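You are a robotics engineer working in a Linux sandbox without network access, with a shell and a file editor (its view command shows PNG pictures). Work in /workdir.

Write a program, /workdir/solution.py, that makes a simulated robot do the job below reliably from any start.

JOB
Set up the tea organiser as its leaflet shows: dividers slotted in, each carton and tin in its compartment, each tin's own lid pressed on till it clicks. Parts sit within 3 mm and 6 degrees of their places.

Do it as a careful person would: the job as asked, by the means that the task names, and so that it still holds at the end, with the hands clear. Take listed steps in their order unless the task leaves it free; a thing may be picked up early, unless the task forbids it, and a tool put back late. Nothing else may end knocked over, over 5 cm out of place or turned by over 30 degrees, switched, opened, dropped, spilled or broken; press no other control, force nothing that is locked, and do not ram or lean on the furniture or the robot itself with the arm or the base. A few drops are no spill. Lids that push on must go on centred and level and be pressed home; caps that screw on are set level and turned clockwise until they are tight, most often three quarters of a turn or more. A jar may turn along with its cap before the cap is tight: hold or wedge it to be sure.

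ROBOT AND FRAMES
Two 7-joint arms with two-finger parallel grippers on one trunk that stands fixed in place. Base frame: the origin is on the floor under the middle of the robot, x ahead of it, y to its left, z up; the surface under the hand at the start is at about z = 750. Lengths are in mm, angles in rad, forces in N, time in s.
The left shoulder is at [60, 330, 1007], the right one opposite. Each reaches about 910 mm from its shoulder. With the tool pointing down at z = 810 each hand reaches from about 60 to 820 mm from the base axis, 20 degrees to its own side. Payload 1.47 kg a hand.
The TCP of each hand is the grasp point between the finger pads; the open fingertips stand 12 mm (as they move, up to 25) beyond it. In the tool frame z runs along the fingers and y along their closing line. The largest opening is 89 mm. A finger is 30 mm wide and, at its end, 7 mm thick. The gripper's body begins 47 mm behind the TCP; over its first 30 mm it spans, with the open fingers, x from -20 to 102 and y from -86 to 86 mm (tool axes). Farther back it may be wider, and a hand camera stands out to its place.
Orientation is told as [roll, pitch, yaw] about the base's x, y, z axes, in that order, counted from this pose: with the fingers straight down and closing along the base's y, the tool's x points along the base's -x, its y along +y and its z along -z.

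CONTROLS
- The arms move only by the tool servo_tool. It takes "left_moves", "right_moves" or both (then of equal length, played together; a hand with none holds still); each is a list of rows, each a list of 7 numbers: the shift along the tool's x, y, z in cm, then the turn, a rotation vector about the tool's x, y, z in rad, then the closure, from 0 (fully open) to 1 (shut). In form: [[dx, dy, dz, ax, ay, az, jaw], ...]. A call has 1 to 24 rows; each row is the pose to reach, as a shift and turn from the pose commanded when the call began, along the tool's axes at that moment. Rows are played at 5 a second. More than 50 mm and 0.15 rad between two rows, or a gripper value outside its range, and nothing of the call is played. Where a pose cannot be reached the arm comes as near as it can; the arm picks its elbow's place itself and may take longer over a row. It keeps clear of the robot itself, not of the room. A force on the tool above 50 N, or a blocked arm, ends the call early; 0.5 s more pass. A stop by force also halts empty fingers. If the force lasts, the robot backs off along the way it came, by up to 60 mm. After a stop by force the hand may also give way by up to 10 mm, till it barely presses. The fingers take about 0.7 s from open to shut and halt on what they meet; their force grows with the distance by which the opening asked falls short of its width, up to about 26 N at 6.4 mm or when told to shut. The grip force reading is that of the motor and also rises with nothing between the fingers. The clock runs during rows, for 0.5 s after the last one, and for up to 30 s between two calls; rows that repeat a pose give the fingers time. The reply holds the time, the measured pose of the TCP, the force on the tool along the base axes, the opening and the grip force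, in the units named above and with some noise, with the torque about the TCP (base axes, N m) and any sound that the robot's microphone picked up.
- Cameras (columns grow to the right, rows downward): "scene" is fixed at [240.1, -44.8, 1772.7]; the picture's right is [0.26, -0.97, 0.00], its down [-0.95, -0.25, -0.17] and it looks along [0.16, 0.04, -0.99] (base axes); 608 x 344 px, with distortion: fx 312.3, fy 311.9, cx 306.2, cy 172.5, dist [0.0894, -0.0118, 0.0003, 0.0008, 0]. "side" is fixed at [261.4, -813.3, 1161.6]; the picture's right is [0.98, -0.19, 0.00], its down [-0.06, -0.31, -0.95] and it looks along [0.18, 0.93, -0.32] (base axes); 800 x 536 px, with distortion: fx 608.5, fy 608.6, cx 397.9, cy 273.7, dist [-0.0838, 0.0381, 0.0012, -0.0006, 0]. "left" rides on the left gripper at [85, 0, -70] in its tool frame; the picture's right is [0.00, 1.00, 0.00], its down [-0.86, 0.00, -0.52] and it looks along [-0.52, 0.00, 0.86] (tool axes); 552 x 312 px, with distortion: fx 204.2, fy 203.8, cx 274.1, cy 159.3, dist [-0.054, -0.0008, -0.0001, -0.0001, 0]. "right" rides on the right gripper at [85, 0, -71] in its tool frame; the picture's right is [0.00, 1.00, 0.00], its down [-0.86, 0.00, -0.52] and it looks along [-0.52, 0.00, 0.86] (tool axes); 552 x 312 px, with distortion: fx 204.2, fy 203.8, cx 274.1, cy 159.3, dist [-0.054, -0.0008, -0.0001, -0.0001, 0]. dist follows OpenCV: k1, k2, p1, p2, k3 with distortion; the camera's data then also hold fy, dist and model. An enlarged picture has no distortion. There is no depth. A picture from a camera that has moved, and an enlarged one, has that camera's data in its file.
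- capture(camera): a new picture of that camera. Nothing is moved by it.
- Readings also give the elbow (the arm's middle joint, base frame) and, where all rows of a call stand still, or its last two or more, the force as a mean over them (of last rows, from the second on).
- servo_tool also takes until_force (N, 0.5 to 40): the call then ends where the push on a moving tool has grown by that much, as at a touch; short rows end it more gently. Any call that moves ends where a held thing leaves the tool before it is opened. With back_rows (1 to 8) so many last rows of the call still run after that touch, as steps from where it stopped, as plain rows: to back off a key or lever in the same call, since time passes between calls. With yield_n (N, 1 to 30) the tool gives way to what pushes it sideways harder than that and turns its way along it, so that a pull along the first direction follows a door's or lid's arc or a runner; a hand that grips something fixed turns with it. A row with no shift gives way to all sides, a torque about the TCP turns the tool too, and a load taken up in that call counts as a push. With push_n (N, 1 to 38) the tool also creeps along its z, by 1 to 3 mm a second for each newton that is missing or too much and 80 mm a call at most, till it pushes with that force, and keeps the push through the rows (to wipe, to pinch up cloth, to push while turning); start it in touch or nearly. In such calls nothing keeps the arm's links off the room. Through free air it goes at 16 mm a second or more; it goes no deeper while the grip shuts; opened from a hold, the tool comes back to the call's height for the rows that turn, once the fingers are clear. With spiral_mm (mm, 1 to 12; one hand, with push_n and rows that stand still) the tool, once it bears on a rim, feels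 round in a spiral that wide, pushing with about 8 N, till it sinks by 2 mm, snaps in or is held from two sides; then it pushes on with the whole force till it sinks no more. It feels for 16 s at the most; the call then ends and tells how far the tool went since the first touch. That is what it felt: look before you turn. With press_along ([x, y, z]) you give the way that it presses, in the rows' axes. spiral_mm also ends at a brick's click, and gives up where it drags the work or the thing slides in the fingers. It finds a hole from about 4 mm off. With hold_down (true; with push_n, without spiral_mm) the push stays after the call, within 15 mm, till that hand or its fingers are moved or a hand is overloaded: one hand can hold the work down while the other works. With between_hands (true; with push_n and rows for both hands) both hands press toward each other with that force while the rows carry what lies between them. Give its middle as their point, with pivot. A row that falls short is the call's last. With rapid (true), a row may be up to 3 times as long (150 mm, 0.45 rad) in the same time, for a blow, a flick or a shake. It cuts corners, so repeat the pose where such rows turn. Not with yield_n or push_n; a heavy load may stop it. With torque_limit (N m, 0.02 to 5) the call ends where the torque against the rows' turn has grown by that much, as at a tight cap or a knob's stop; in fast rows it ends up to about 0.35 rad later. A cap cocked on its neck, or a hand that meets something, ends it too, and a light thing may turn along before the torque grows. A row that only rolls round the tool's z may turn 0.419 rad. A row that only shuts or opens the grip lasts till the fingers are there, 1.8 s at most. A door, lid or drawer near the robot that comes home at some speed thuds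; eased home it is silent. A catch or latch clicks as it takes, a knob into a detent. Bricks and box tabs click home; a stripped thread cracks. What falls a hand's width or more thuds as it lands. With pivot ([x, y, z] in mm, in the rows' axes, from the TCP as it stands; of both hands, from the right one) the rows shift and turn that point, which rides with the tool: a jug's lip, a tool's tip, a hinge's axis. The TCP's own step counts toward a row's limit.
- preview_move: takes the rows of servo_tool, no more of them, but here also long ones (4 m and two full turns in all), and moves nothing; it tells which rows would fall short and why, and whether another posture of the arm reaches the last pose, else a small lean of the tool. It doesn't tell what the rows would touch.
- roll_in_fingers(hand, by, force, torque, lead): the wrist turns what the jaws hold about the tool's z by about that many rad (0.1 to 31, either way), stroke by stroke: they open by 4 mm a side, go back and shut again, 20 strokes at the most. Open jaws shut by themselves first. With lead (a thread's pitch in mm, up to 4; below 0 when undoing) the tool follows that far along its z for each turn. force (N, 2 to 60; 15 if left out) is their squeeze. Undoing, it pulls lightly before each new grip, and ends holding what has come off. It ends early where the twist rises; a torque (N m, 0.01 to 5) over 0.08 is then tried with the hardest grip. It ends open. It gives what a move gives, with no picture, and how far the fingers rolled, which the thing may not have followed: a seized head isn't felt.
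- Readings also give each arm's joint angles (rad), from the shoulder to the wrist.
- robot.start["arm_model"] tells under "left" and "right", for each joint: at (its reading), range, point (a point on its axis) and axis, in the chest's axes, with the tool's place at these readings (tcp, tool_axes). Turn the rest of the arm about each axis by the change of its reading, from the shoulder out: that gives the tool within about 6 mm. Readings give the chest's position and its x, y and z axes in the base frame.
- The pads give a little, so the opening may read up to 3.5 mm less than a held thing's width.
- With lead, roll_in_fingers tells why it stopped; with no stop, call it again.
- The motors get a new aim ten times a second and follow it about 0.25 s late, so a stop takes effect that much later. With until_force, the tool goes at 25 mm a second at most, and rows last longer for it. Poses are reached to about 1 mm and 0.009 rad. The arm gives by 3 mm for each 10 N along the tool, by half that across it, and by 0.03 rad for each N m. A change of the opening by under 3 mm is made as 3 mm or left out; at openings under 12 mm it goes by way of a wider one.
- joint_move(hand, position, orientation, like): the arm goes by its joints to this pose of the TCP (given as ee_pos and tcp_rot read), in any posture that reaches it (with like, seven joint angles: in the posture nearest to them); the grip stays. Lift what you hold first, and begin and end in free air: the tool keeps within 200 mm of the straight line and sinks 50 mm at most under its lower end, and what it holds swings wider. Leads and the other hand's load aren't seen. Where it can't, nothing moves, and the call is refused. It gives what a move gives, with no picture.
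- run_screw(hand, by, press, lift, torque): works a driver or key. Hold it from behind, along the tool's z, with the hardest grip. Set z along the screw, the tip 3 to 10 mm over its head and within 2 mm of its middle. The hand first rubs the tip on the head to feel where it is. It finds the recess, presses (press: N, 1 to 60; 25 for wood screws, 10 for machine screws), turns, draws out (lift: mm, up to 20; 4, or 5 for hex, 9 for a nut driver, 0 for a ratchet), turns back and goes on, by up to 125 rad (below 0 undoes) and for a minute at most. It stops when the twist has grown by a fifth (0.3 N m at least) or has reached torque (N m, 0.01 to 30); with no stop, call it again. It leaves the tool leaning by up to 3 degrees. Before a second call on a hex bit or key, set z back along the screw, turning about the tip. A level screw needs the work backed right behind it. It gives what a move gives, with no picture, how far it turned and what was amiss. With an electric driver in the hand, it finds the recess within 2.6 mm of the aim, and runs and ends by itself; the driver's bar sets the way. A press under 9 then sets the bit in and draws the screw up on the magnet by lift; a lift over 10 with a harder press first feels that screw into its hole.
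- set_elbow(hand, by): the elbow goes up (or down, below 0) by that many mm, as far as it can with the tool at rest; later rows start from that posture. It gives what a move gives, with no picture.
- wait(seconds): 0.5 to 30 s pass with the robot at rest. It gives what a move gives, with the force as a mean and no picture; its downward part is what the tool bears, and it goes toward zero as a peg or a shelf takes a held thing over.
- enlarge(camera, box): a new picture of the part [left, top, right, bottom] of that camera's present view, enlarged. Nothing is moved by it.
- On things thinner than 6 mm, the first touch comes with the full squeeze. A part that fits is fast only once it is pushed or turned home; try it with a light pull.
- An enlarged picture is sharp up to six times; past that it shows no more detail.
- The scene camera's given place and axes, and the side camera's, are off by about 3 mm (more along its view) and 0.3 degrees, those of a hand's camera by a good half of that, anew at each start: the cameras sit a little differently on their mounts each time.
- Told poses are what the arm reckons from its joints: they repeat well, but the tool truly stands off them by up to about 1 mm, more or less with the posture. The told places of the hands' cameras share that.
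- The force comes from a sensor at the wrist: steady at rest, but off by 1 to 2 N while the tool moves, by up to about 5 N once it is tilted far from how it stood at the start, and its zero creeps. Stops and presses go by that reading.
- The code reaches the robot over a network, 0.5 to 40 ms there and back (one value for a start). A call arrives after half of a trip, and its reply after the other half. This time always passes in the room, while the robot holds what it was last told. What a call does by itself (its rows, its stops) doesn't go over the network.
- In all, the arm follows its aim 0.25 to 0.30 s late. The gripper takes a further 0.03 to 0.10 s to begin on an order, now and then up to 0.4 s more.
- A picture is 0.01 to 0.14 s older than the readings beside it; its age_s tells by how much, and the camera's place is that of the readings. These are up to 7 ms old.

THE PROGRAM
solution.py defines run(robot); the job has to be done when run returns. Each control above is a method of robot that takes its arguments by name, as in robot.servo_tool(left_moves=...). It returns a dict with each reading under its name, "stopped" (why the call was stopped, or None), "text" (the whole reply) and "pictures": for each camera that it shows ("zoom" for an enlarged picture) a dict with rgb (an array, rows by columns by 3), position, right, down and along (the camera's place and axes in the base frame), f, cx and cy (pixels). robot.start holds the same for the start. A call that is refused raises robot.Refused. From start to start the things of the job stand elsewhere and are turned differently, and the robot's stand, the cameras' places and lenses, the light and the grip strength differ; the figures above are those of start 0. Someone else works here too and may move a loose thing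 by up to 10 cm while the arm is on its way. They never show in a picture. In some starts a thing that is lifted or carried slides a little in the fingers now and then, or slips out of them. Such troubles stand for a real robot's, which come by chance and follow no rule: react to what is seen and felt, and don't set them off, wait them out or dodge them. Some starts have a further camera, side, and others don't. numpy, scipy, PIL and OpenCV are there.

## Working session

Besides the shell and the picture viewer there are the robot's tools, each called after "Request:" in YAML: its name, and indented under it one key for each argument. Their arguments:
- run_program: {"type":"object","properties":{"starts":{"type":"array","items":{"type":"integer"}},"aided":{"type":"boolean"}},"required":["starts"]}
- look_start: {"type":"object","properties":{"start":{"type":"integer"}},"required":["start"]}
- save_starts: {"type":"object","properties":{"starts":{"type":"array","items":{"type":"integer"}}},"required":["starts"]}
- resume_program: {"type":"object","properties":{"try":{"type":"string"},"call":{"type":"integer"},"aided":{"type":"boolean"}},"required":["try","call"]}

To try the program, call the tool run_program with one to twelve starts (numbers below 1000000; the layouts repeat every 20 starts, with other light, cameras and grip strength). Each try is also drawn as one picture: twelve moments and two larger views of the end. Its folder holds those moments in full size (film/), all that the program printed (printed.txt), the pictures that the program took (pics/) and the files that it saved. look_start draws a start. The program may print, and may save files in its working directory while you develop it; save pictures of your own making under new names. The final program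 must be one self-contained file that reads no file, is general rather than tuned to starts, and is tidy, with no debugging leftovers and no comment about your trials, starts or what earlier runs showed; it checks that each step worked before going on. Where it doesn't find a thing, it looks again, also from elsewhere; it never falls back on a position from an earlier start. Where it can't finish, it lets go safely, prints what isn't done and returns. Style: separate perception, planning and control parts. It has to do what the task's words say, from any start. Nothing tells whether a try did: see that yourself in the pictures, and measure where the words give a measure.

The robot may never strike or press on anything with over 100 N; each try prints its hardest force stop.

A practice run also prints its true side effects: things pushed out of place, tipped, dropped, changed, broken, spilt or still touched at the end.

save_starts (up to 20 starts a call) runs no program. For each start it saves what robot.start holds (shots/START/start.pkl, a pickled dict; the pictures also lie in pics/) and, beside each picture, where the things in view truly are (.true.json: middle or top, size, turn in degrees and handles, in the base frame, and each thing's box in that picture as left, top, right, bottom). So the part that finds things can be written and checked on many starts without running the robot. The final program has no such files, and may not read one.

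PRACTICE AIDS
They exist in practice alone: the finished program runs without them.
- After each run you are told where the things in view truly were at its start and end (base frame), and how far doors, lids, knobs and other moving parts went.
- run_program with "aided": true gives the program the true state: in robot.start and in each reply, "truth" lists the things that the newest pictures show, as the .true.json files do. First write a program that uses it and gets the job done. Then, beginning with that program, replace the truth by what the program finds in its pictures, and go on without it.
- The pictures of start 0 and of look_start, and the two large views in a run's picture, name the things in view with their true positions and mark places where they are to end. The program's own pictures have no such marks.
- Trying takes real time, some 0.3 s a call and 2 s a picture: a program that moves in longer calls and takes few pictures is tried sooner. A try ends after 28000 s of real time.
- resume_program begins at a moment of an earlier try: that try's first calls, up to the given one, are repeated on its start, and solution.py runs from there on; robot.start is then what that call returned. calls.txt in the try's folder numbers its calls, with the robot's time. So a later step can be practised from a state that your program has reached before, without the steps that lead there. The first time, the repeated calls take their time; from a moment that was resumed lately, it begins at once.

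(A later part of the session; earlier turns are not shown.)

```bash
cd /workdir && wc -l src/*.py tools/*.py && cat src/a_*.py src/b_*.py
```

```text
   164 src/a_geometry.py
   239 src/b_models.py
   708 src/c_perception.py
   286 src/d_planning.py
   205 src/e_control.py
   378 src/f_job.py
     7 tools/build.py
     8 tools/data.py
     9 tools/divs.py
     5 tools/ed.py
    74 tools/explib.py
     7 tools/joints.py
    27 tools/logs.py
    12 tools/mont.py
    41 tools/t_any.py
    29 tools/t_plan.py
    27 tools/t_search.py
    39 tools/t_survey.py
    18 tools/t_survey2.py
    37 tools/t_tones.py
    49 tools/x_collect.py
    92 tools/x_debug.py
    18 tools/x_drop.py
    24 tools/x_motion.py
    16 tools/x_press.py
  2519 total
"""Sets up the tea organiser as its leaflet shows.

Order of work: long divider, short dividers, cartons, tins, lids.  Lengths are in mm, angles in
rad, forces in N.  The file has these parts: geometry, models, perception, planning, control, job.
"""
from contextlib import suppress
from dataclasses import dataclass
from functools import cached_property
from itertools import product

import cv2
import numpy as np
from scipy import ndimage
from scipy.spatial import ConvexHull, cKDTree
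from scipy.spatial.transform import Rotation

# ======================================================================================
# Geometry
# ======================================================================================

UP = np.array([0.0, 0.0, 1.0])


def turn(rotvec):
    return Rotation.from_rotvec(rotvec).as_matrix()


def wrap(angle, period=2 * np.pi):
    return (angle + period / 2) % period - period / 2


class Pose:
    """A rigid frame: origin p and axes R (as columns)."""

    def __init__(self, p=(0, 0, 0), R=np.eye(3)):
        self.p, self.R = np.array(p, float), np.array(R, float)

    @staticmethod
    def level(x, y, z, yaw=0.0):
        return Pose((x, y, z), turn(UP * yaw))

    def __matmul__(self, other):
        if isinstance(other, Pose):
            return Pose(self.p + self.R @ other.p, self.R @ other.R)
        return np.asarray(other, float) @ self.R.T + self.p

    def inverse(self):
        return Pose(-self.R.T @ self.p, self.R.T)

    def shifted(self, by):
        return Pose(self.p + by, self.R)

    def at_height(self, z):
        return Pose((*self.p[:2], z), self.R)

    def backed(self, distance):
        """Drawn back against its own z."""
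        return self.shifted(-distance * self.R[:, 2])

    def levelled(self, z):
        return Pose.level(*self.p[:2], z, self.yaw)

    def nudged(self, twist):
        """Shifted and turned along its own axes."""
        return self @ Pose(twist[:3], turn(twist[3:]))

    def twist_to(self, other):
        step = self.inverse() @ other
        return np.r_[step.p, Rotation.from_matrix(step.R).as_rotvec()]

    @property
    def yaw(self):
        return np.arctan2(-self.R[0, 1], self.R[1, 1])

    @property
    def tilt(self):
        return np.arccos(min(1.0, abs(self.R[2, 2])))


class Solid:
    """A convex body, the meet of the half spaces normal . x < offset."""

    def __init__(self, normals, offsets):
        self.normals, self.offsets = np.array(normals, float), np.array(offsets, float)

    @staticmethod
    def box(low, high):
        return Solid(np.vstack([np.eye(3), -np.eye(3)]), np.r_[high, np.negative(low)])

    @staticmethod
    def cylinder(radius, bottom, top):
        return Solid(np.vstack([circle(1, 0, 32), UP, -UP]), np.r_[[radius] * 32, top, -bottom])

    def placed(self, pose, margin=0.0):
        normals = self.normals @ pose.R.T
        return Solid(normals, self.offsets + normals @ pose.p + margin)

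    def distance(self, points):
        return (points @ self.normals.T - self.offsets).max(axis=-1)

    def entry(self, eye, points):
        """Where the sight lines from the eye (0) to the points (1) enter the body; inf if they do not."""
        start = self.normals @ eye - self.offsets
        rate = points @ self.normals.T - self.offsets - start
        crossing = -start / np.where(rate == 0, 1e-9, rate)
        enter = np.where(rate < 0, crossing, 0).max(axis=-1)
        leave = np.where(rate >= 0, crossing, 1).min(axis=-1)
        return np.where(enter < leave, enter, np.inf)


def first_hit(solids, eye, points):
    """Where the sight lines from the eye (0) to the points (1) meet the first solid; 1 if none."""
    nearest = np.ones(points.shape[:-1])
    for solid in solids:
        nearest = np.minimum(nearest, solid.entry(eye, points))
    return nearest


def unit(vectors):
    return vectors / (np.linalg.norm(vectors, axis=-1, keepdims=True) + 1e-9)


def axes_from(first, second):
    """Right-angled axes: one along the first vector, the next toward the second."""
    third = unit(np.cross(first, second))
    return np.column_stack([unit(first), np.cross(third, unit(first)), third])


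def circle(radius, z, count):
    angles = np.arange(count) * 2 * np.pi / count
    return np.c_[radius * np.cos(angles), radius * np.sin(angles), np.full(count, z)]


def line_edge(a, b, spacing=5.0):
    """Samples of a straight edge, as rows of point and tangent, keeping off its two ends."""
    a, b = np.array(a, float), np.array(b, float)
    length = np.linalg.norm(b - a)
    count = max(1, int(length / spacing))
    points = a + np.outer((np.arange(count) + 0.5) / count, b - a)
    return np.c_[points, np.tile((b - a) / length, (count, 1))]


def loop_edge(corners, spacing=5.0):
    pairs = zip(corners, np.roll(corners, -1, axis=0))
    return np.vstack([line_edge(a, b, spacing) for a, b in pairs])


def rectangle(half_x, half_y, z):
    return np.array([(half_x, half_y, z), (-half_x, half_y, z),
                     (-half_x, -half_y, z), (half_x, -half_y, z)], float)


def circle_edge(radius, z, count=48):
    return np.c_[circle(radius, z, count), np.cross(UP, circle(1, 0, count))]


def box_edges(half_x, half_y, height, spacing=5.0):
    foot, top = rectangle(half_x, half_y, 0), rectangle(half_x, half_y, height)
    uprights = [line_edge(a, b, spacing) for a, b in zip(foot, top)]
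    return np.vstack([loop_edge(foot, spacing), loop_edge(top, spacing), *uprights])


def grid(*axes):
    return np.stack(np.meshgrid(*axes, indexing='ij'), axis=-1)
from a_geometry import *
# ======================================================================================
# Models: the kit, the leaflet's plan and the hand
# ======================================================================================

TABLE = 750.0
FLOOR, RIM = 6.0, 42.0        # heights of the organiser's floor and rim
PITCH = 65.0                  # from one compartment to the next
STAND_FLOOR, STAND_PITCH = 4.0, 35.0
LID_SEAT = 59.0               # height of a lid's lower edge on its tin
LABEL_SPAN = 1.15             # a tin's label reaches so far to either side of the tin's front


@dataclass(eq=False)
class Shape:
    """A part's form.  Its origin is the middle of its underside, z is up, -y is its front."""
    kind: str
    size: tuple
    solids: list
    edges: np.ndarray
    symmetry: float           # the least turn that leaves the form as it was; 0 if it is round
    barrel: tuple = None      # radius, bottom and top of a round wall
    marks: np.ndarray = None  # rows of two points and a normal: unlike spots that tell up from down

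    @property
    def middle(self):
        return UP * self.size[2] / 2

    def outline(self, eye):
        """The edges that a picture taken from the eye (in the part's frame) can show."""
        if self.barrel is None:
            return self.edges
        radius, bottom, top = self.barrel
        spread = np.arccos(radius / max(np.hypot(*eye[:2]), radius))
        sides = []
        for angle in np.arctan2(eye[1], eye[0]) + np.array([-spread, spread]):
            x, y = radius * np.cos(angle), radius * np.sin(angle)
            sides.append(line_edge((x, y, bottom), (x, y, top), 3.0))
        return np.vstack([self.edges, *sides])

    @cached_property
    def points(self):
        """Points all over the part: on its edges, its tops and its outer walls."""
        spans = (np.linspace(-size / 2, size / 2, int(size / 5) + 2) for size in self.size[:2])
        spots, hull = grid(*spans, [0.0]).reshape(-1, 3), self.skin(6.0)[0]
        points = [self.edges[:, :3]]
        for solid in self.solids:
            top = spots + UP * solid.offsets[solid.normals[:, 2].argmax()]
            points += [top[solid.distance(top) < 0.1], hull[solid.distance(hull) < 1.5]]
        return np.vstack(points)

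    def skin(self, spacing):
        """Points all over the part's hull, and their normals scaled by the area that each stands for."""
        size = np.array(self.size)
        counts = np.maximum(np.round(size / spacing), 1)
        points, normals = [], []
        for axis, side in product(range(3), (-1, 1)):
            spans = [(np.arange(count) + 0.5) / count - 0.5 for count in counts]
            spans[axis] = [side / 2]
            face = grid(*spans).reshape(-1, 3) * size
            points.append(face)
            normals.append(np.tile(side * np.eye(3)[axis] * size.prod() / size[axis] / len(face), (len(face), 1)))
        points, normals = np.vstack(points), np.vstack(normals)
        if not self.symmetry:
            outward = unit(points[:, :2])
            points[:, :2] = outward * abs(points[:, :2]).max(axis=1, keepdims=True)
            normals[:, :2] = outward * abs(normals[:, :2]).max(axis=1, keepdims=True)
        return points + self.middle, normals

    def corners(self, margin=0.0):
        length, width, height = self.size
        return np.vstack([rectangle(length / 2 + margin, width / 2 + margin, z) for z in (0, height)])


def marks_around(first, second, normal, count):
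    """Marks given for the part's front, repeated at count places around it."""
    rows = np.stack(np.broadcast_arrays(first, second, normal), axis=-2).reshape(-1, 3, 3)
    return np.vstack([rows @ turn(UP * 2 * np.pi * k / count).T for k in range(count)])


def organiser_shape():
    outer, inner, half_groove, depth = np.array([103, 70.5]), np.array([95, 62.5]), 3.1, 3.7
    solids = [Solid.box((*-outer, 0), (*outer, FLOOR))]
    edges = [box_edges(*outer, RIM)]
    for quarter in range(4):
        wall = Pose.level(0, 0, 0, quarter * np.pi / 2)
        face, half = np.roll(inner, quarter)
        solids.append(Solid.box((face, -half - 8, 0), (face + 8, half + 8, RIM)).placed(wall))
        grooves = [-PITCH / 2, PITCH / 2] if quarter % 2 else [0.0]
        stops = [-half, *(g + side * half_groove for g in grooves for side in (-1, 1)), half]
        lines = [((face, a, RIM), (face, b, RIM)) for a, b in zip(stops[::2], stops[1::2])]
        for y in stops[1:-1]:
            lines += [((face, y, RIM), (face + depth, y, RIM)), ((face, y, 18), (face, y, RIM))]
        edges += [line_edge(wall @ a, wall @ b) for a, b in lines]
    return Shape('organiser', (*2 * outer, RIM), solids, np.vstack(edges), np.pi)


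def block_shape(kind, length, width, height):
    solid = Solid.box((-length / 2, -width / 2, 0), (length / 2, width / 2, height))
    edges = box_edges(length / 2, width / 2, height, 4.0)
    return Shape(kind, (length, width, height), [solid], edges, np.pi / (2 if length == width else 1))


def stand_shape():
    shape = block_shape('stand', 160.0, 96.0, 15.0)
    stops = [-48.0, *(k * STAND_PITCH + side * 3.3 for k in (-1, 0, 1) for side in (-1, 1)), 48.0]
    shape.solids = [Solid.box((-80, -48, 0), (80, 48, STAND_FLOOR)),
                    *(Solid.box((-80, a, 0), (80, b, 15)) for a, b in zip(stops[::2], stops[1::2]))]
    return shape


def carton_shape(height):
    """The lettering near a carton's top tells its top from its bottom."""
    shape = block_shape('carton', 52.0, 52.0, height)
    letters = grid(np.arange(-20, 19, 1.5), [-26], np.array([0.81, 0.83, 0.85]) * height)
    shape.marks = marks_around(letters, letters + (1.8, 0, 0), (0, -1, 0), 4)
    return shape


def squeezed(shape, direction, width):
    """A carton as it is between fingers that close along the direction."""
    size = list(shape.size)
    size[int(np.argmax(np.abs(direction)))] = width
    return block_shape(shape.kind, *size)


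def divider_shape(length, notches, notch_heights):
    shape = block_shape('divider', length, 5.0, 36.0)
    ends = [line_edge((x, -1.8, 36), (x, 1.8, 36), 0.7) for x in (-length / 2, length / 2)]
    shape.edges = np.vstack([shape.edges, *ends])
    gaps = grid(notches, [-2.5], notch_heights)
    shape.marks = marks_around(gaps, gaps + (8, 0, 0), (0, -1, 0), 2)
    return shape


def tin_shape():
    solids = [Solid.cylinder(26.0, 0, 58.5), Solid.cylinder(24.8, 58.5, 65.0)]
    rings = ((26.0, 0), (26.0, 58.5), (24.85, 64.9), (23.9, 66.0), (22.3, 66.0))
    edges = np.vstack([circle_edge(*ring) for ring in rings])
    bare_neck = marks_around((0, -24.9, 62), (0, -26, 54), (0, -1, 0), 24)
    return Shape('tin', (52.0, 52.0, 66.0), solids, edges, 0.0, (26.0, 0, 58.5), bare_neck)


def lid_shape():
    edges = np.vstack([circle_edge(*ring) for ring in ((27.0, 0.3), (26.25, 9.4), (24.9, 11.2))])
    hollow = marks_around((0, -24.5, 3), (0, -15, 9.5), (0, 0.5, -0.85), 24)
    return Shape('lid', (55.0, 55.0, 11.0), [Solid.cylinder(26.2, 0, 9.6)], edges, 0.0, None, hollow)


@dataclass(eq=False)
class Part:
    name: str
    shape: Shape
    colour: str
    home: 'Part' = None       # the part that the leaflet puts it in or on
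    place: Pose = None        # where, in that part's frame
    holder: 'Part' = None     # the part that it now sits in or on, if any
    pose: Pose = None         # where it was last seen, in the base frame; None while it is held
    doubted: bool = False     # whether it has to be looked for
    label_read: bool = False  # of a tin: whether its pose tells where its label faces
    closed: bool = False      # of a tin and its lid: whether they have clicked together

    @property
    def kind(self):
        return self.shape.kind

    @property
    def upright(self):
        return self.pose.R[2, 2] > np.cos(0.07)

    def at_home(self, shift, angle):
        """Whether it is upright and within the shift and the angle of its place."""
        twist = (self.home.pose @ self.place).twist_to(self.pose)
        turned = wrap(twist[5], self.shape.symmetry) if self.shape.symmetry else twist[5] * self.label_read
        return self.upright and np.linalg.norm(twist[:3]) < shift and abs(turned) < angle

    @property
    def done(self):
        if self.kind == 'tin' and self.closed:
            return True
        finished = {'tin': self.label_read, 'lid': self.closed}.get(self.kind, True)
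        return finished and not self.doubted and self.holder is self.home and self.at_home(2.0, 0.07)

    def solids(self, margin=0.0):
        return [solid.placed(self.pose, margin) for solid in self.shape.solids]


def leaflet_steps(organiser):
    """The leaflet's steps, each a list of parts.  The tins' row is the one by the name plate."""
    def cell(column, row, yaw=0.0):
        return Pose.level(column * PITCH, row * PITCH / 2, FLOOR, yaw)

    long_shape = divider_shape(196.0, [-PITCH / 2, PITCH / 2], [24, 27, 30, 33])
    short_shape = divider_shape(131.0, [0], [3, 6, 9, 12])
    long = [Part('long divider', long_shape, 'pine', organiser, cell(0, 0))]
    short = [Part(f'{name} short divider', short_shape, 'pine', organiser, cell(column, 0, np.pi / 2))
             for name, column in (('left', -0.5), ('right', 0.5))]
    cartons = [Part(f'{name} carton', carton_shape(height), colour, organiser, cell(column, 1))
               for name, colour, height, column in (('sweetener', 'yellow', 68.0, 1), ('sugar', 'white', 88.0, -1),
                                                    ('stirrer', 'black', 112.0, 0))]
    tins = [Part(f'{colour} tin', tin_shape(), colour, organiser, cell(column, -1))
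            for colour, column in (('green', 0), ('red', -1), ('blue', 1))]
    lids = [Part(f'{tin.colour} lid', lid_shape(), tin.colour, tin, Pose(UP * LID_SEAT)) for tin in tins]
    return [long, short, cartons, tins, lids]


FULL_OPENING = 89.0
POINTING_DOWN = np.diag([-1.0, 1.0, -1.0])


def tool_pose(x, y, z, yaw):
    """The tool pointing down.  At yaw 0 its camera is on the robot's side."""
    return Pose((x, y, z), turn(UP * yaw) @ POINTING_DOWN)


def fingertip(opening):
    """How far the fingertips stand beyond the TCP: the fingers swing on 55 mm links."""
    return np.sqrt(55.0 ** 2 - (opening / 2 - 9.0) ** 2) - 29.5


def hand_boxes(opening, camera=True, fingers=True):
    """The hand's bulk as boxes (low and high corner) in the tool frame."""
    pad, tip = opening / 2, fingertip(opening)
    boxes = [((-21, -52, -83), (28, 52, -47)), ((-56, -52, -200), (38, 52, -82))]
    if camera:
        boxes += [((73, -16, -100), (111, 16, -65)), ((38, -8, -135), (75, 8, -85))]
    finger = [((-15.7, pad, tip - 40), (15.7, pad + 7, tip)),
              ((-8, pad, tip - 40), (8, pad + 13.5, tip - 9.5)),
              ((-14, pad - 4, -50), (14, pad + 17.5, tip - 39))]
    finger += [((-8, 0, -82), (8, pad + 25.5 + 8 * k, tip - 44 - 7.5 * k)) for k in range(4)]
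    for (x0, y0, z0), (x1, y1, z1) in finger * fingers:
        boxes += [((x0, y0, z0), (x1, y1, z1)), ((x0, -y1, z0), (x1, -y0, z1))]
    return np.array(boxes, float)


def hand_points(opening):
    """Points all through the hand, in the tool frame."""
    return np.vstack([grid(*(np.linspace(low, high, int((high - low) / 9) + 2) for low, high in box.T)).reshape(-1, 3)
                      for box in hand_boxes(opening)])
```

```bash
cd /workdir && cat src/d_*.py
```

```text
from c_perception import *
# ======================================================================================
# Planning
# ======================================================================================

TRANSIT = TABLE + 133.0       # a height above everything on the table
HIGH = TRANSIT + 66.0         # the height of an empty hand's TCP when it travels by the joints
GRIP_DEPTH = {'divider': 18.0, 'carton': 24.0, 'tin': 16.5, 'lid': 8.6}
APPROACH_GAP, RELEASE_GAP = 5.0, 2.3      # between each finger and the part
MAX_TILT = 0.88               # of the tool, where it works near the table
MEETING = np.array([450.0, 0.0, 1030.0])  # where one hand passes a part to the other


class Arm:
    """What an arm can reach with its elbow up and its tool pointing about down."""
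    SPIN_LIMIT = 2.75

    def __init__(self, side):
        self.side, self.shoulder = side, np.array([60.0, 330.0 * side, 1007.0])
        self.rest = np.array([340.0, 470.0 * side, 1060.0])

    def bearing(self, point):
        return np.arctan2(*(point - self.shoulder)[1::-1])

    def spin(self, pose):
        """The angle of the last joint."""
        return wrap(self.side * (pose.yaw - self.bearing(pose.p)) - np.pi)

    def pose_at(self, point, spin):
        point = np.array(point, float)
        spin = np.clip(spin, -self.SPIN_LIMIT, self.SPIN_LIMIT)
        return tool_pose(*point, self.bearing(point) + self.side * (spin + np.pi))

    def nearest_pose(self, point, yaw):
        return self.pose_at(point, self.spin(tool_pose(*point, yaw)))

    def lookout(self, point, spin):
        """A pose from which the camera looks down at the point on a slant, as far as the arm reaches."""
        offset = (self.pose_at(point, spin) @ (50, 0, 0) - self.shoulder)[:2]
        offset = unit(offset) * np.clip(np.linalg.norm(offset), 260, 640)
        return self.pose_at((*(self.shoulder[:2] + offset), HIGH + 20), spin)

    def wrist(self, pose):
        """The wrist's place, counted from the shoulder."""
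        return pose @ (0, 0, -247.0) - 76.0 * turn(UP * self.bearing(pose.p))[:, 0] - self.shoulder

    def stretch(self, pose):
        return np.linalg.norm(self.wrist(pose))

    def reaches(self, pose, height):
        """Whether the tool can come down to the pose from the height."""
        return abs(self.spin(pose)) < self.SPIN_LIMIT and all(
            140 < self.stretch(end) < 628 for end in (pose, pose.at_height(height)))

    def posture(self, pose):
        """Joint angles for about that pose.  The elbow stands a little outward: with the upper arm
        upright the shoulder is singular, and passing there would wind its first joint to the end."""
        upper, fore, outward = 298.0, 351.0, 0.4
        stretch = np.clip(self.stretch(pose), fore - upper + 1, upper + fore - 1)
        forward = (np.arccos(unit(self.wrist(pose))[2]) - 0.17
                   - np.arccos((upper ** 2 + stretch ** 2 - fore ** 2) / (2 * upper * stretch)))
        heading, swing = -self.side * self.bearing(pose.p), np.arctan2(outward, forward)
        shoulder = heading - swing, np.hypot(outward, forward), swing
        if shoulder[0] < -2.6:
            shoulder = heading, forward, 0.0
        return [float(angle) for angle in (*shoulder, 1.9, -0.3, 1.2, self.spin(pose))]

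    def route(self, start, goal, least_height):
        """Poses from over the start to over the goal, each at least at its least_height(pose).
        The wrist turns the way that it can."""
        ends = [np.r_[pose.p, self.spin(pose), tool_pose(*pose.p, pose.yaw).twist_to(pose)] for pose in (start, goal)]
        change = ends[1] - ends[0]
        count = int(max(np.linalg.norm(change[:2]) / 13, np.linalg.norm(change[3:]) / 0.075)) + 2
        poses = [self.pose_at(state[:3], state[3]).nudged(state[4:]) for state in np.linspace(*ends, count)]
        poses[0], poses[-1] = start, goal
        heights = np.array([least_height(pose) for pose in poses])
        heights[[0, -1]] = np.maximum(heights[[0, -1]], (start.p[2], goal.p[2]))
        apart = abs(np.arange(count)[:, None] - np.arange(count))
        heights = (heights - 24.0 * np.maximum(apart - 1, 0)).max(axis=1)
        return [pose.at_height(height) for pose, height in zip(poses, heights)]


class Relief:
    """A map of the greatest height of the obstacles within some distance."""
    CELL = 5.0
    CORNERS = WORK_AREA + [[-250], [250]]

    def __init__(self, obstacles, distance):
        heights = np.full((np.ptp(self.CORNERS, axis=0) / self.CELL + 1).astype(int), TABLE)
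        np.maximum.at(heights, self.cells(obstacles), obstacles[:, 2])
        span = np.arange(-(distance // self.CELL), distance // self.CELL + 1) * self.CELL
        self.heights = ndimage.maximum_filter(heights, footprint=np.hypot(span[:, None], span) <= distance + 2)

    def cells(self, points):
        cells = np.round((np.clip(points[..., :2], *self.CORNERS) - self.CORNERS[0]) / self.CELL).astype(int)
        return cells[..., 0], cells[..., 1]

    def at(self, points):
        return self.heights[self.cells(points)]


def carrying_height(scene, bulk):
    """A function that tells how high the tool must be in a pose for its bulk to pass over everything."""
    tall = scene.clutter[scene.clutter[:, 2] > TABLE + 35] * (1, 1, 0) + UP * (TRANSIT - 20)
    parts, clutter = Relief(scene.obstacles(), 15.0), Relief(tall, 25.0)

    def least_height(pose):
        points = pose @ bulk
        under = np.maximum(parts.at(points), clutter.at(points)).clip(min=TABLE + RIM)
        return pose.p[2] + (under + 20 - points[:, 2]).max()

    return least_height


def clearance(tool, opening, obstacles):
    """The least distance between the hand and the obstacles as it comes along its axis to the pose."""
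    low, high = hand_boxes(opening).transpose(1, 0, 2)
    low[:, 2] = -np.inf
    local = tool.inverse() @ obstacles
    near = local[((local > low.min(axis=0) - 15) & (local < high.max(axis=0) + 15)).all(axis=1)][:, None]
    gaps = np.maximum(low - near, near - high)
    distances = np.linalg.norm(np.maximum(gaps, 0), axis=2) + np.minimum(gaps.max(axis=2), 0)
    return distances.min(initial=15.0)


def ground_clearance(tool, opening):
    corners = np.array([list(product(*box.T)) for box in hand_boxes(opening)])
    return (tool @ corners)[..., 2].min() - TABLE


@dataclass
class Plan:
    arm: Arm
    grip: Pose                # the tool in the part's frame
    width: float              # of the part between the fingers
    gap: float                # between each finger and the part, as the hand comes at it
    seat: Pose = None         # where the part is to go, in its home's frame

    @property
    def opening(self):
        return self.width + 2 * self.gap


def gap_for(room):
    """The gap that lets the fingers pass midway between the part and what stands next to it."""
    return np.clip((RELEASE_GAP + room) / 2, RELEASE_GAP, APPROACH_GAP)


# ---- Moving an upright part to its place -------------------------------------------------

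def grip_on(part, yaw, lean):
    """The tool's pose in the part's frame.  A divider is held with one end under the camera."""
    length, width, height = part.shape.size
    along = length / 2 - 87.5 if part.kind == 'divider' else 0.0
    depth = GRIP_DEPTH[part.kind] - 15.7 * abs(np.sin(lean)) * (part.kind == 'lid')
    tips = tool_pose(0, 0, height - depth, yaw).nudged([along, 0, 0, 0, lean, 0])
    return tips.backed(fingertip(width))


def plan_move(scene, part, arms):
    """The arm and grip that take the part to its place with the most room; None if there is none."""
    width = part.shape.size[1]
    count = round(2 * np.pi / (part.shape.symmetry or np.pi / 24))
    yaws = np.arange(count) * 2 * np.pi / count
    turns = [0] if part.kind == 'tin' else range(count)
    around_pick, around_place = scene.obstacles(part), scene.obstacles(part, part.home)
    best_merit, best, best_room = -np.inf, None, 0.0
    for lean in (0.0, 0.12, -0.12, 0.22, -0.22, 0.32, -0.32):
        grips = [grip_on(part, yaw, lean) for yaw in yaws]
        height = TRANSIT + grips[0].p[2]
        picks = [part.pose @ grip for grip in grips]
        drops = [part.home.pose @ part.place @ grip for grip in grips]
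        pick_room = [clearance(pose, width + 2 * RELEASE_GAP, around_pick) for pose in picks]
        drop_room = [clearance(pose, width + 2 * RELEASE_GAP, around_place) for pose in drops]
        for arm in arms:
            drop_spins = {j: arm.spin(pose) for j, pose in enumerate(drops) if arm.reaches(pose, height)}
            for i in (i for i, pose in enumerate(picks) if pick_room[i] > 0 and arm.reaches(pose, height)):
                effort = 8 * abs(lean) + 0.003 * arm.stretch(picks[i])
                for k in (k for k in turns if (i + k) % count in drop_spins):
                    j = (i + k) % count
                    room = min(pick_room[i], drop_room[j])
                    merit = (min(room, 4.0) + 0.2 * min(pick_room[i], 12.0) + 0.3 * min(drop_room[j], 6.0)
                             - effort - 0.1 * abs(drop_spins[j] - arm.spin(picks[i])))
                    if merit > best_merit:
                        seat = part.place @ Pose.level(0, 0, 0, yaws[k])
                        best_merit, best_room = merit, room
                        best = Plan(arm, grips[i], width, gap_for(pick_room[i]), seat)
        if best_room > 0.5:
            break
    return best


# ---- Standing up a part that has fallen --------------------------------------------------

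def any_grips(shape, direction, spread):
    """All grips that come within the spread (rad) of the direction, in the part's frame.
    Each is told as its firmness, the tool's pose and the width between the fingers."""
    skin = shape.skin(2.0)[0] - shape.middle
    closings = np.eye(3) if shape.symmetry else [UP, *circle(1, 0, 24)[:12]]
    for closing, angle in product(closings, np.arange(24) * np.pi / 12):
        approach = turn(closing * angle) @ (UP if closing[2] < 0.5 else np.eye(3)[1])
        across, width = np.cross(closing, approach), 2 * (skin @ closing).max()
        if width > 80 or approach @ direction < np.cos(spread):
            continue
        face = skin[skin @ closing > width / 2 - 0.15] @ np.column_stack([across, approach])
        for offset, depth, side in product((0, -20, 20, -40, 40), (31, 22, 15, 8.5, 5.5, 2.7), (1, -1)):
            under = face[abs(face[:, 0] - offset) < 11]
            if len(under) > 3:
                tip = under[:, 1].min() + depth
                lever = np.linalg.norm(under[under[:, 1] < tip].mean(axis=0))
                tips = Pose(shape.middle + offset * across + tip * approach,
                            np.column_stack([side * across, side * closing, approach]))
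                yield np.log(min(depth, 15)) * 2 - lever / 20, tips.backed(fingertip(width)), width


def stands_up(grip, width):
    """Whether a hand with that grip can stand the part upright on the table."""
    return -grip.R[2, 2] > np.cos(MAX_TILT) and ground_clearance(grip.shifted(UP * TABLE), width) > 0.5


def plan_rescue(scene, part, arms, tried):
    """A grip on a part however it lies, unlike the tool poses tried before; None if there is none."""
    options = []
    for firmness, grip, width in any_grips(part.shape, -part.pose.R[2], MAX_TILT):
        tool = part.pose @ grip
        repeats = sum(abs(tool.twist_to(pose) * [1, 1, 1, 50, 50, 50]).max() < 12 for pose in tried)
        merit = firmness - 3 * tool.tilt - 3 * repeats + (9 - 2 * grip.tilt) * stands_up(grip, width)
        options.append((merit, grip, width))
    obstacles, own = scene.obstacles(part), part.pose @ part.shape.points
    best_merit, best = -np.inf, None
    for merit, grip, width in sorted(options, key=lambda option: -option[0]):
        if merit + 4.0 < best_merit:
            break
        tool, opening = part.pose @ grip, width + 2 * RELEASE_GAP
        able = [arm for arm in arms if arm.reaches(tool, HIGH)]
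        if able and ground_clearance(tool, width) > 0.5 and clearance(tool, opening + 6, own) > 0.5:
            room = clearance(tool, opening, obstacles)
            if room > -0.5 and merit + min(room, 4.0) > best_merit:
                arm = min(able, key=lambda arm: abs(arm.stretch(tool) - 420) + 40 * abs(arm.spin(tool)))
                best_merit, best = merit + min(room, 4.0), Plan(arm, grip, width, gap_for(room))
    return best


def plan_handover(shape, giver, taker):
    """How the taker (an arm) gets a grip from above on what the giver's plan holds: the taker's plan,
    and the poses in which the part could be offered.  The tools lean toward each other."""
    bulk = giver.grip @ np.vstack([hand_points(giver.width), hand_points(giver.width + 2 * APPROACH_GAP)])
    options = []
    for firmness, grip, width in any_grips(shape, -UP, 0.1):
        if stands_up(grip, width):
            plan = Plan(taker, grip, width, 2 * APPROACH_GAP)
            cameras_together = grip.R[:, 0] @ giver.grip.R[:, 0]
            options.append((firmness + min(clearance(grip, plan.opening, bulk), 8.0) + 0.3 * cameras_together, plan))
    plan = max(options, key=lambda option: option[0])[1]
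    giving, taking = giver.grip.R[:, 2], plan.grip.R[:, 2]
    in_part = axes_from(taking - giving, taking + giving + 0.01 * giver.grip.R[:, 0])
    opposed = giving @ taking < -0.8
    poses = []
    for roll in np.arange(-6, 6) * np.pi / 6 if opposed else (0.0, -0.4, 0.4):
        axes = turn([0, roll, 0]) @ axes_from(np.array([0, giver.arm.side, 0]), -UP) @ in_part.T
        poses.append(Pose(MEETING - axes @ shape.middle, axes))
    if opposed:
        poses.sort(key=lambda pose: -(pose @ giver.grip).R[2, 0] - (pose @ plan.grip).R[2, 0])
    return plan, poses


def plan_set_down(scene, shape, plan, start):
    """The tool's pose that stands the held part on a free spot of the table near the start, or None."""
    obstacles = scene.obstacles()
    spots = grid(*(np.arange(low, high, 12.0) for low, high in WORK_AREA.T), [TABLE]).reshape(-1, 3)
    spots = spots[abs(np.linalg.norm((spots - plan.arm.shoulder)[:, :2], axis=1) - 440) < 170]
    feet = shape.points[shape.points[:, 2] < 1][::4]
    options = []
    for margin in (30.0, 15.0):
        relief = Relief(obstacles, margin)
        for yaw in np.arange(12) * np.pi / 6:
            turned = Pose.level(0, 0, 0, yaw)
            prints = spots[:, None] + turned @ feet
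            free = ((relief.at(prints) <= TABLE) & (scene.table.distance(prints) < -margin)).all(axis=1)
            tool = turned @ plan.grip
            effort = 40 * abs(wrap(tool.yaw - start.yaw)) - 8 * margin
            options += [(effort + np.linalg.norm((spot - start.p)[:2]), tool.shifted(spot)) for spot in spots[free]]
    for _, tool in sorted(options, key=lambda option: option[0]):
        if plan.arm.reaches(tool, HIGH) and clearance(tool, plan.width + 2 * APPROACH_GAP, obstacles) > 10:
            return tool
    return None
```

```bash
cd /workdir && cat src/e_*.py
```

```text
from d_planning import *
# ======================================================================================
# Control
# ======================================================================================

ROWS_PER_SECOND, MAX_ROWS = 5, 24
EMPTY_PACE, LOADED_PACE = (210.0, 0.7), (75.0, 0.45)      # mm/s and rad/s


class Setback(Exception):
    """A move did not work as planned."""


class Hand:
    """One arm with its gripper and camera."""

    def __init__(self, robot, name):
        self.robot, self.name = robot, name
        self.arm = Arm(1 if name == 'left' else -1)
        self.clicks = 0                            # how many have been heard during its moves
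        self.read(robot.start)
        self.aim = self.pose                       # the commanded pose, which the rows count from
        self.opening = FULL_OPENING
        self.part, self.load = None, None          # the part that it took, and its pose in the tool frame
        self.least_width = 0.0                     # any less between the fingers, and the part is gone
        self.parked = False
        self.correction = np.zeros(6)
        self.table_tone = None
        self.start_view = View(robot.start['pictures'][name])
        self.mount = self.pose.inverse() @ self.start_view.told

    # ---- Sensing ------------------------------------------------------------------------

    def read(self, reply):
        def value(key):
            return np.array(reply[f'{self.name}_{key}'], float)

        axes = Rotation.from_euler('xyz', value('tcp_rot')).as_matrix() @ POINTING_DOWN
        self.pose, self.width = Pose(value('ee_pos'), axes), float(value('grip_width'))
        self.clicks += 'snap' in reply.get('text', '')

    @property
    def holding(self):
        return self.part is not None and self.width > self.least_width

    def near(self, pose):
        return np.abs(pose.twist_to(self.pose) * [1, 1, 1, 100, 100, 100]).max() < 2.0

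    def bulk(self):
        """Points all through the hand and over what it holds, in the tool frame."""
        points = hand_points(self.width)
        return np.vstack([points, self.load @ self.part.shape.points]) if self.part else points

    def look(self, points=None, at_load=False):
        """A picture from the hand's camera; with points, enlarged around them."""
        if points is None:
            picture = self.robot.capture(camera=self.name)['pictures'][self.name]
        else:
            box = frame_around(self.start_view, self.start_view.project(points, self.pose @ self.mount))
            picture = self.robot.enlarge(camera=self.name, box=box)['pictures']['zoom']
        boxes = hand_boxes(self.width, camera=False, fingers=not (at_load and self.part.kind == 'divider'))
        blockers = [Solid.box(*box).placed(self.pose, 1.0) for box in boxes]
        if self.part and not at_load:
            blockers += [solid.placed(self.pose @ self.load, 0.7) for solid in self.part.shape.solids]
        return View(picture, self.pose @ self.mount, self.correction, blockers, self.table_tone)

    # ---- Moving through free air --------------------------------------------------------

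    def follow(self, poses, speed=None, **options):
        """Goes through the poses in straight lines.  Returns whether a force stopped it."""
        pace = LOADED_PACE if self.part else EMPTY_PACE
        waypoints, last = [], self.aim
        for pose in poses:
            twist = last.twist_to(pose)
            seconds = max(np.linalg.norm(twist[:3]) / (speed or pace[0]), np.linalg.norm(twist[3:]) / pace[1])
            count = int(seconds * ROWS_PER_SECOND) + 1
            waypoints += [last.nudged(twist * k / count) for k in range(1, count + 1)]
            last = pose
        closure = float(np.clip(1 - self.opening / FULL_OPENING, 0, 1))
        self.parked = False
        while waypoints:
            batch, waypoints = waypoints[:MAX_ROWS], waypoints[MAX_ROWS:]
            rows = [[*map(float, self.aim.twist_to(pose) * [0.1, 0.1, 0.1, 1, 1, 1]), closure] for pose in batch]
            reply = self.robot.servo_tool(**{f'{self.name}_moves': rows}, **options)
            self.read(reply)
            self.aim = self.pose if reply['stopped'] or 'out of reach' in reply['text'] else batch[-1]
            if 'left the tool' in (reply['stopped'] or ''):
                self.least_width = np.inf
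            if self.part and not self.holding:
                raise Setback('it slipped out of the fingers')
            if reply['stopped']:
                return True
        return False

    def move(self, *poses):
        if self.follow([*poses, poses[-1]]):
            raise Setback(f'the {self.name} arm met something')

    def rise(self, height):
        if self.aim.p[2] < height - 1:
            self.move(self.aim.at_height(height))

    def swing_to(self, pose):
        """Goes to the pose by the joints.  Returns whether there was a way."""
        angles = Rotation.from_matrix(pose.R @ POINTING_DOWN).as_euler('xyz')
        try:
            self.read(self.robot.joint_move(hand=self.name, position=pose.p.tolist(),
                                            orientation=angles.tolist(), like=self.arm.posture(pose)))
        except self.robot.Refused:
            return False
        self.aim, self.parked = pose if self.near(pose) else self.pose, False
        if self.part and not self.holding:
            raise Setback('it slipped out of the fingers')
        return True

    def safe_height(self, pose):
        """The height from which the hand may go by the joints, when it is turned like the pose."""
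        return HIGH + max(0.0, -(self.bulk() @ pose.R[2]).min() - 26)

    def travel(self, goal):
        """Goes over everything on the table to the pose, or to a safe height above it."""
        self.rise(self.safe_height(self.aim))
        goal = goal.at_height(max(goal.p[2], self.safe_height(goal)))
        if not self.swing_to(goal):
            self.move(*self.arm.route(self.aim, goal, self.safe_height))

    def carry(self, goal, scene):
        """Takes the load to above the pose, no higher than what stands under its way calls for."""
        route = self.arm.route(self.aim, goal, carrying_height(scene, self.bulk()))
        self.move(route[0], *route)
        if not self.near(route[-1]):
            self.travel(route[-1])
            self.move(route[-1])

    def park(self):
        if not self.parked:
            self.travel(self.arm.pose_at(self.arm.rest, self.arm.spin(self.aim)))
        self.parked = True

    def steer(self, misfit, tolerance, lever=60.0):
        """Corrects the pose till misfit(), a twist, leaves all within lever of the TCP within tolerance.
        The arm ignores small steps, so each correction backs off first in what is to change."""
        tries = np.zeros(2)
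        while True:
            error = misfit()
            off = np.array([abs(error[:3] * (1, 1, 0.3)).max(), lever * abs(error[3:] * (0.2, 0.2, 1)).max()])
            needed = off >= tolerance * (1 + tries / 12)
            if not needed.any():
                return
            if tries.max() >= 10:
                raise Setback(f'the {self.name} hand does not come to its aim')
            gains = needed * np.where(off > 1.0, 1.0, np.maximum(1 / (tries + 1.5), 0.35))
            tries += needed
            goal = self.aim.nudged(error * np.repeat(gains, 3))
            self.move(goal.nudged(np.array([0, 0, -5.0 * needed[0], 0, 0, 0.04 * needed[1]])), goal)

    # ---- Moving into touch --------------------------------------------------------------

    def lower(self, height, speed=None, force=4.0):
        """Goes straight down to the height, or till it touches.  Returns whether it touched."""
        return self.follow([self.aim.at_height(height)], speed, until_force=force)

    def sink(self, height):
        """Goes slowly down to about the height, past light touches that give way."""
        before = np.inf
        while height + 2.0 < self.pose.p[2] < before - 0.7:
            before = self.pose.p[2]
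            self.lower(height - 2.0, 7)

    def push(self, force):
        """Presses down with the force and lets up again.  Under load the arm springs away from its
        shoulder, which would drag the work along, so it aims toward the shoulder by as much."""
        outward = turn(UP * self.arm.bearing(self.aim.p))[:, 0]
        self.follow([self.aim.shifted(-30 * (UP + 0.3 * outward))], 12, until_force=force)

    # ---- Gripping -----------------------------------------------------------------------

    def set_opening(self, opening):
        self.opening = float(np.clip(opening, 0, FULL_OPENING))
        self.follow([self.aim] * 2)

    def grasp(self, part, pose, plan):
        """Comes along the tool's axis at the part, which is at the pose, and closes on it."""
        goal, start = pose @ plan.grip, self.aim
        self.steer(lambda: self.pose.twist_to(goal) * (1, 1, 0, 1, 1, 1), 0.6)
        left = self.pose.twist_to(goal)[2]
        if self.follow([self.aim.backed(-left)], until_force=4.0):
            short = self.pose.twist_to(goal)[2] > 3.0
            self.move(start if short else self.aim.backed(0.8))
            if short:
                raise Setback('the fingers met something on their way')
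        load = self.pose.inverse() @ pose
        self.set_opening(0)
        if not -3.5 < self.width - plan.width < 2.5 or self.width < 1.0:
            self.set_opening(plan.opening)
            self.move(start)
            raise Setback('the fingers did not close on it')
        self.part, self.load, self.least_width = part, load, self.width / 2

    def release(self, width, gap=RELEASE_GAP):
        """Opens the fingers by the gap beyond the width.  Returns where the part then should be."""
        pose = self.pose @ self.load
        self.part, self.load = None, None
        self.set_opening(max(width + 2 * gap, 14))
        return pose
```

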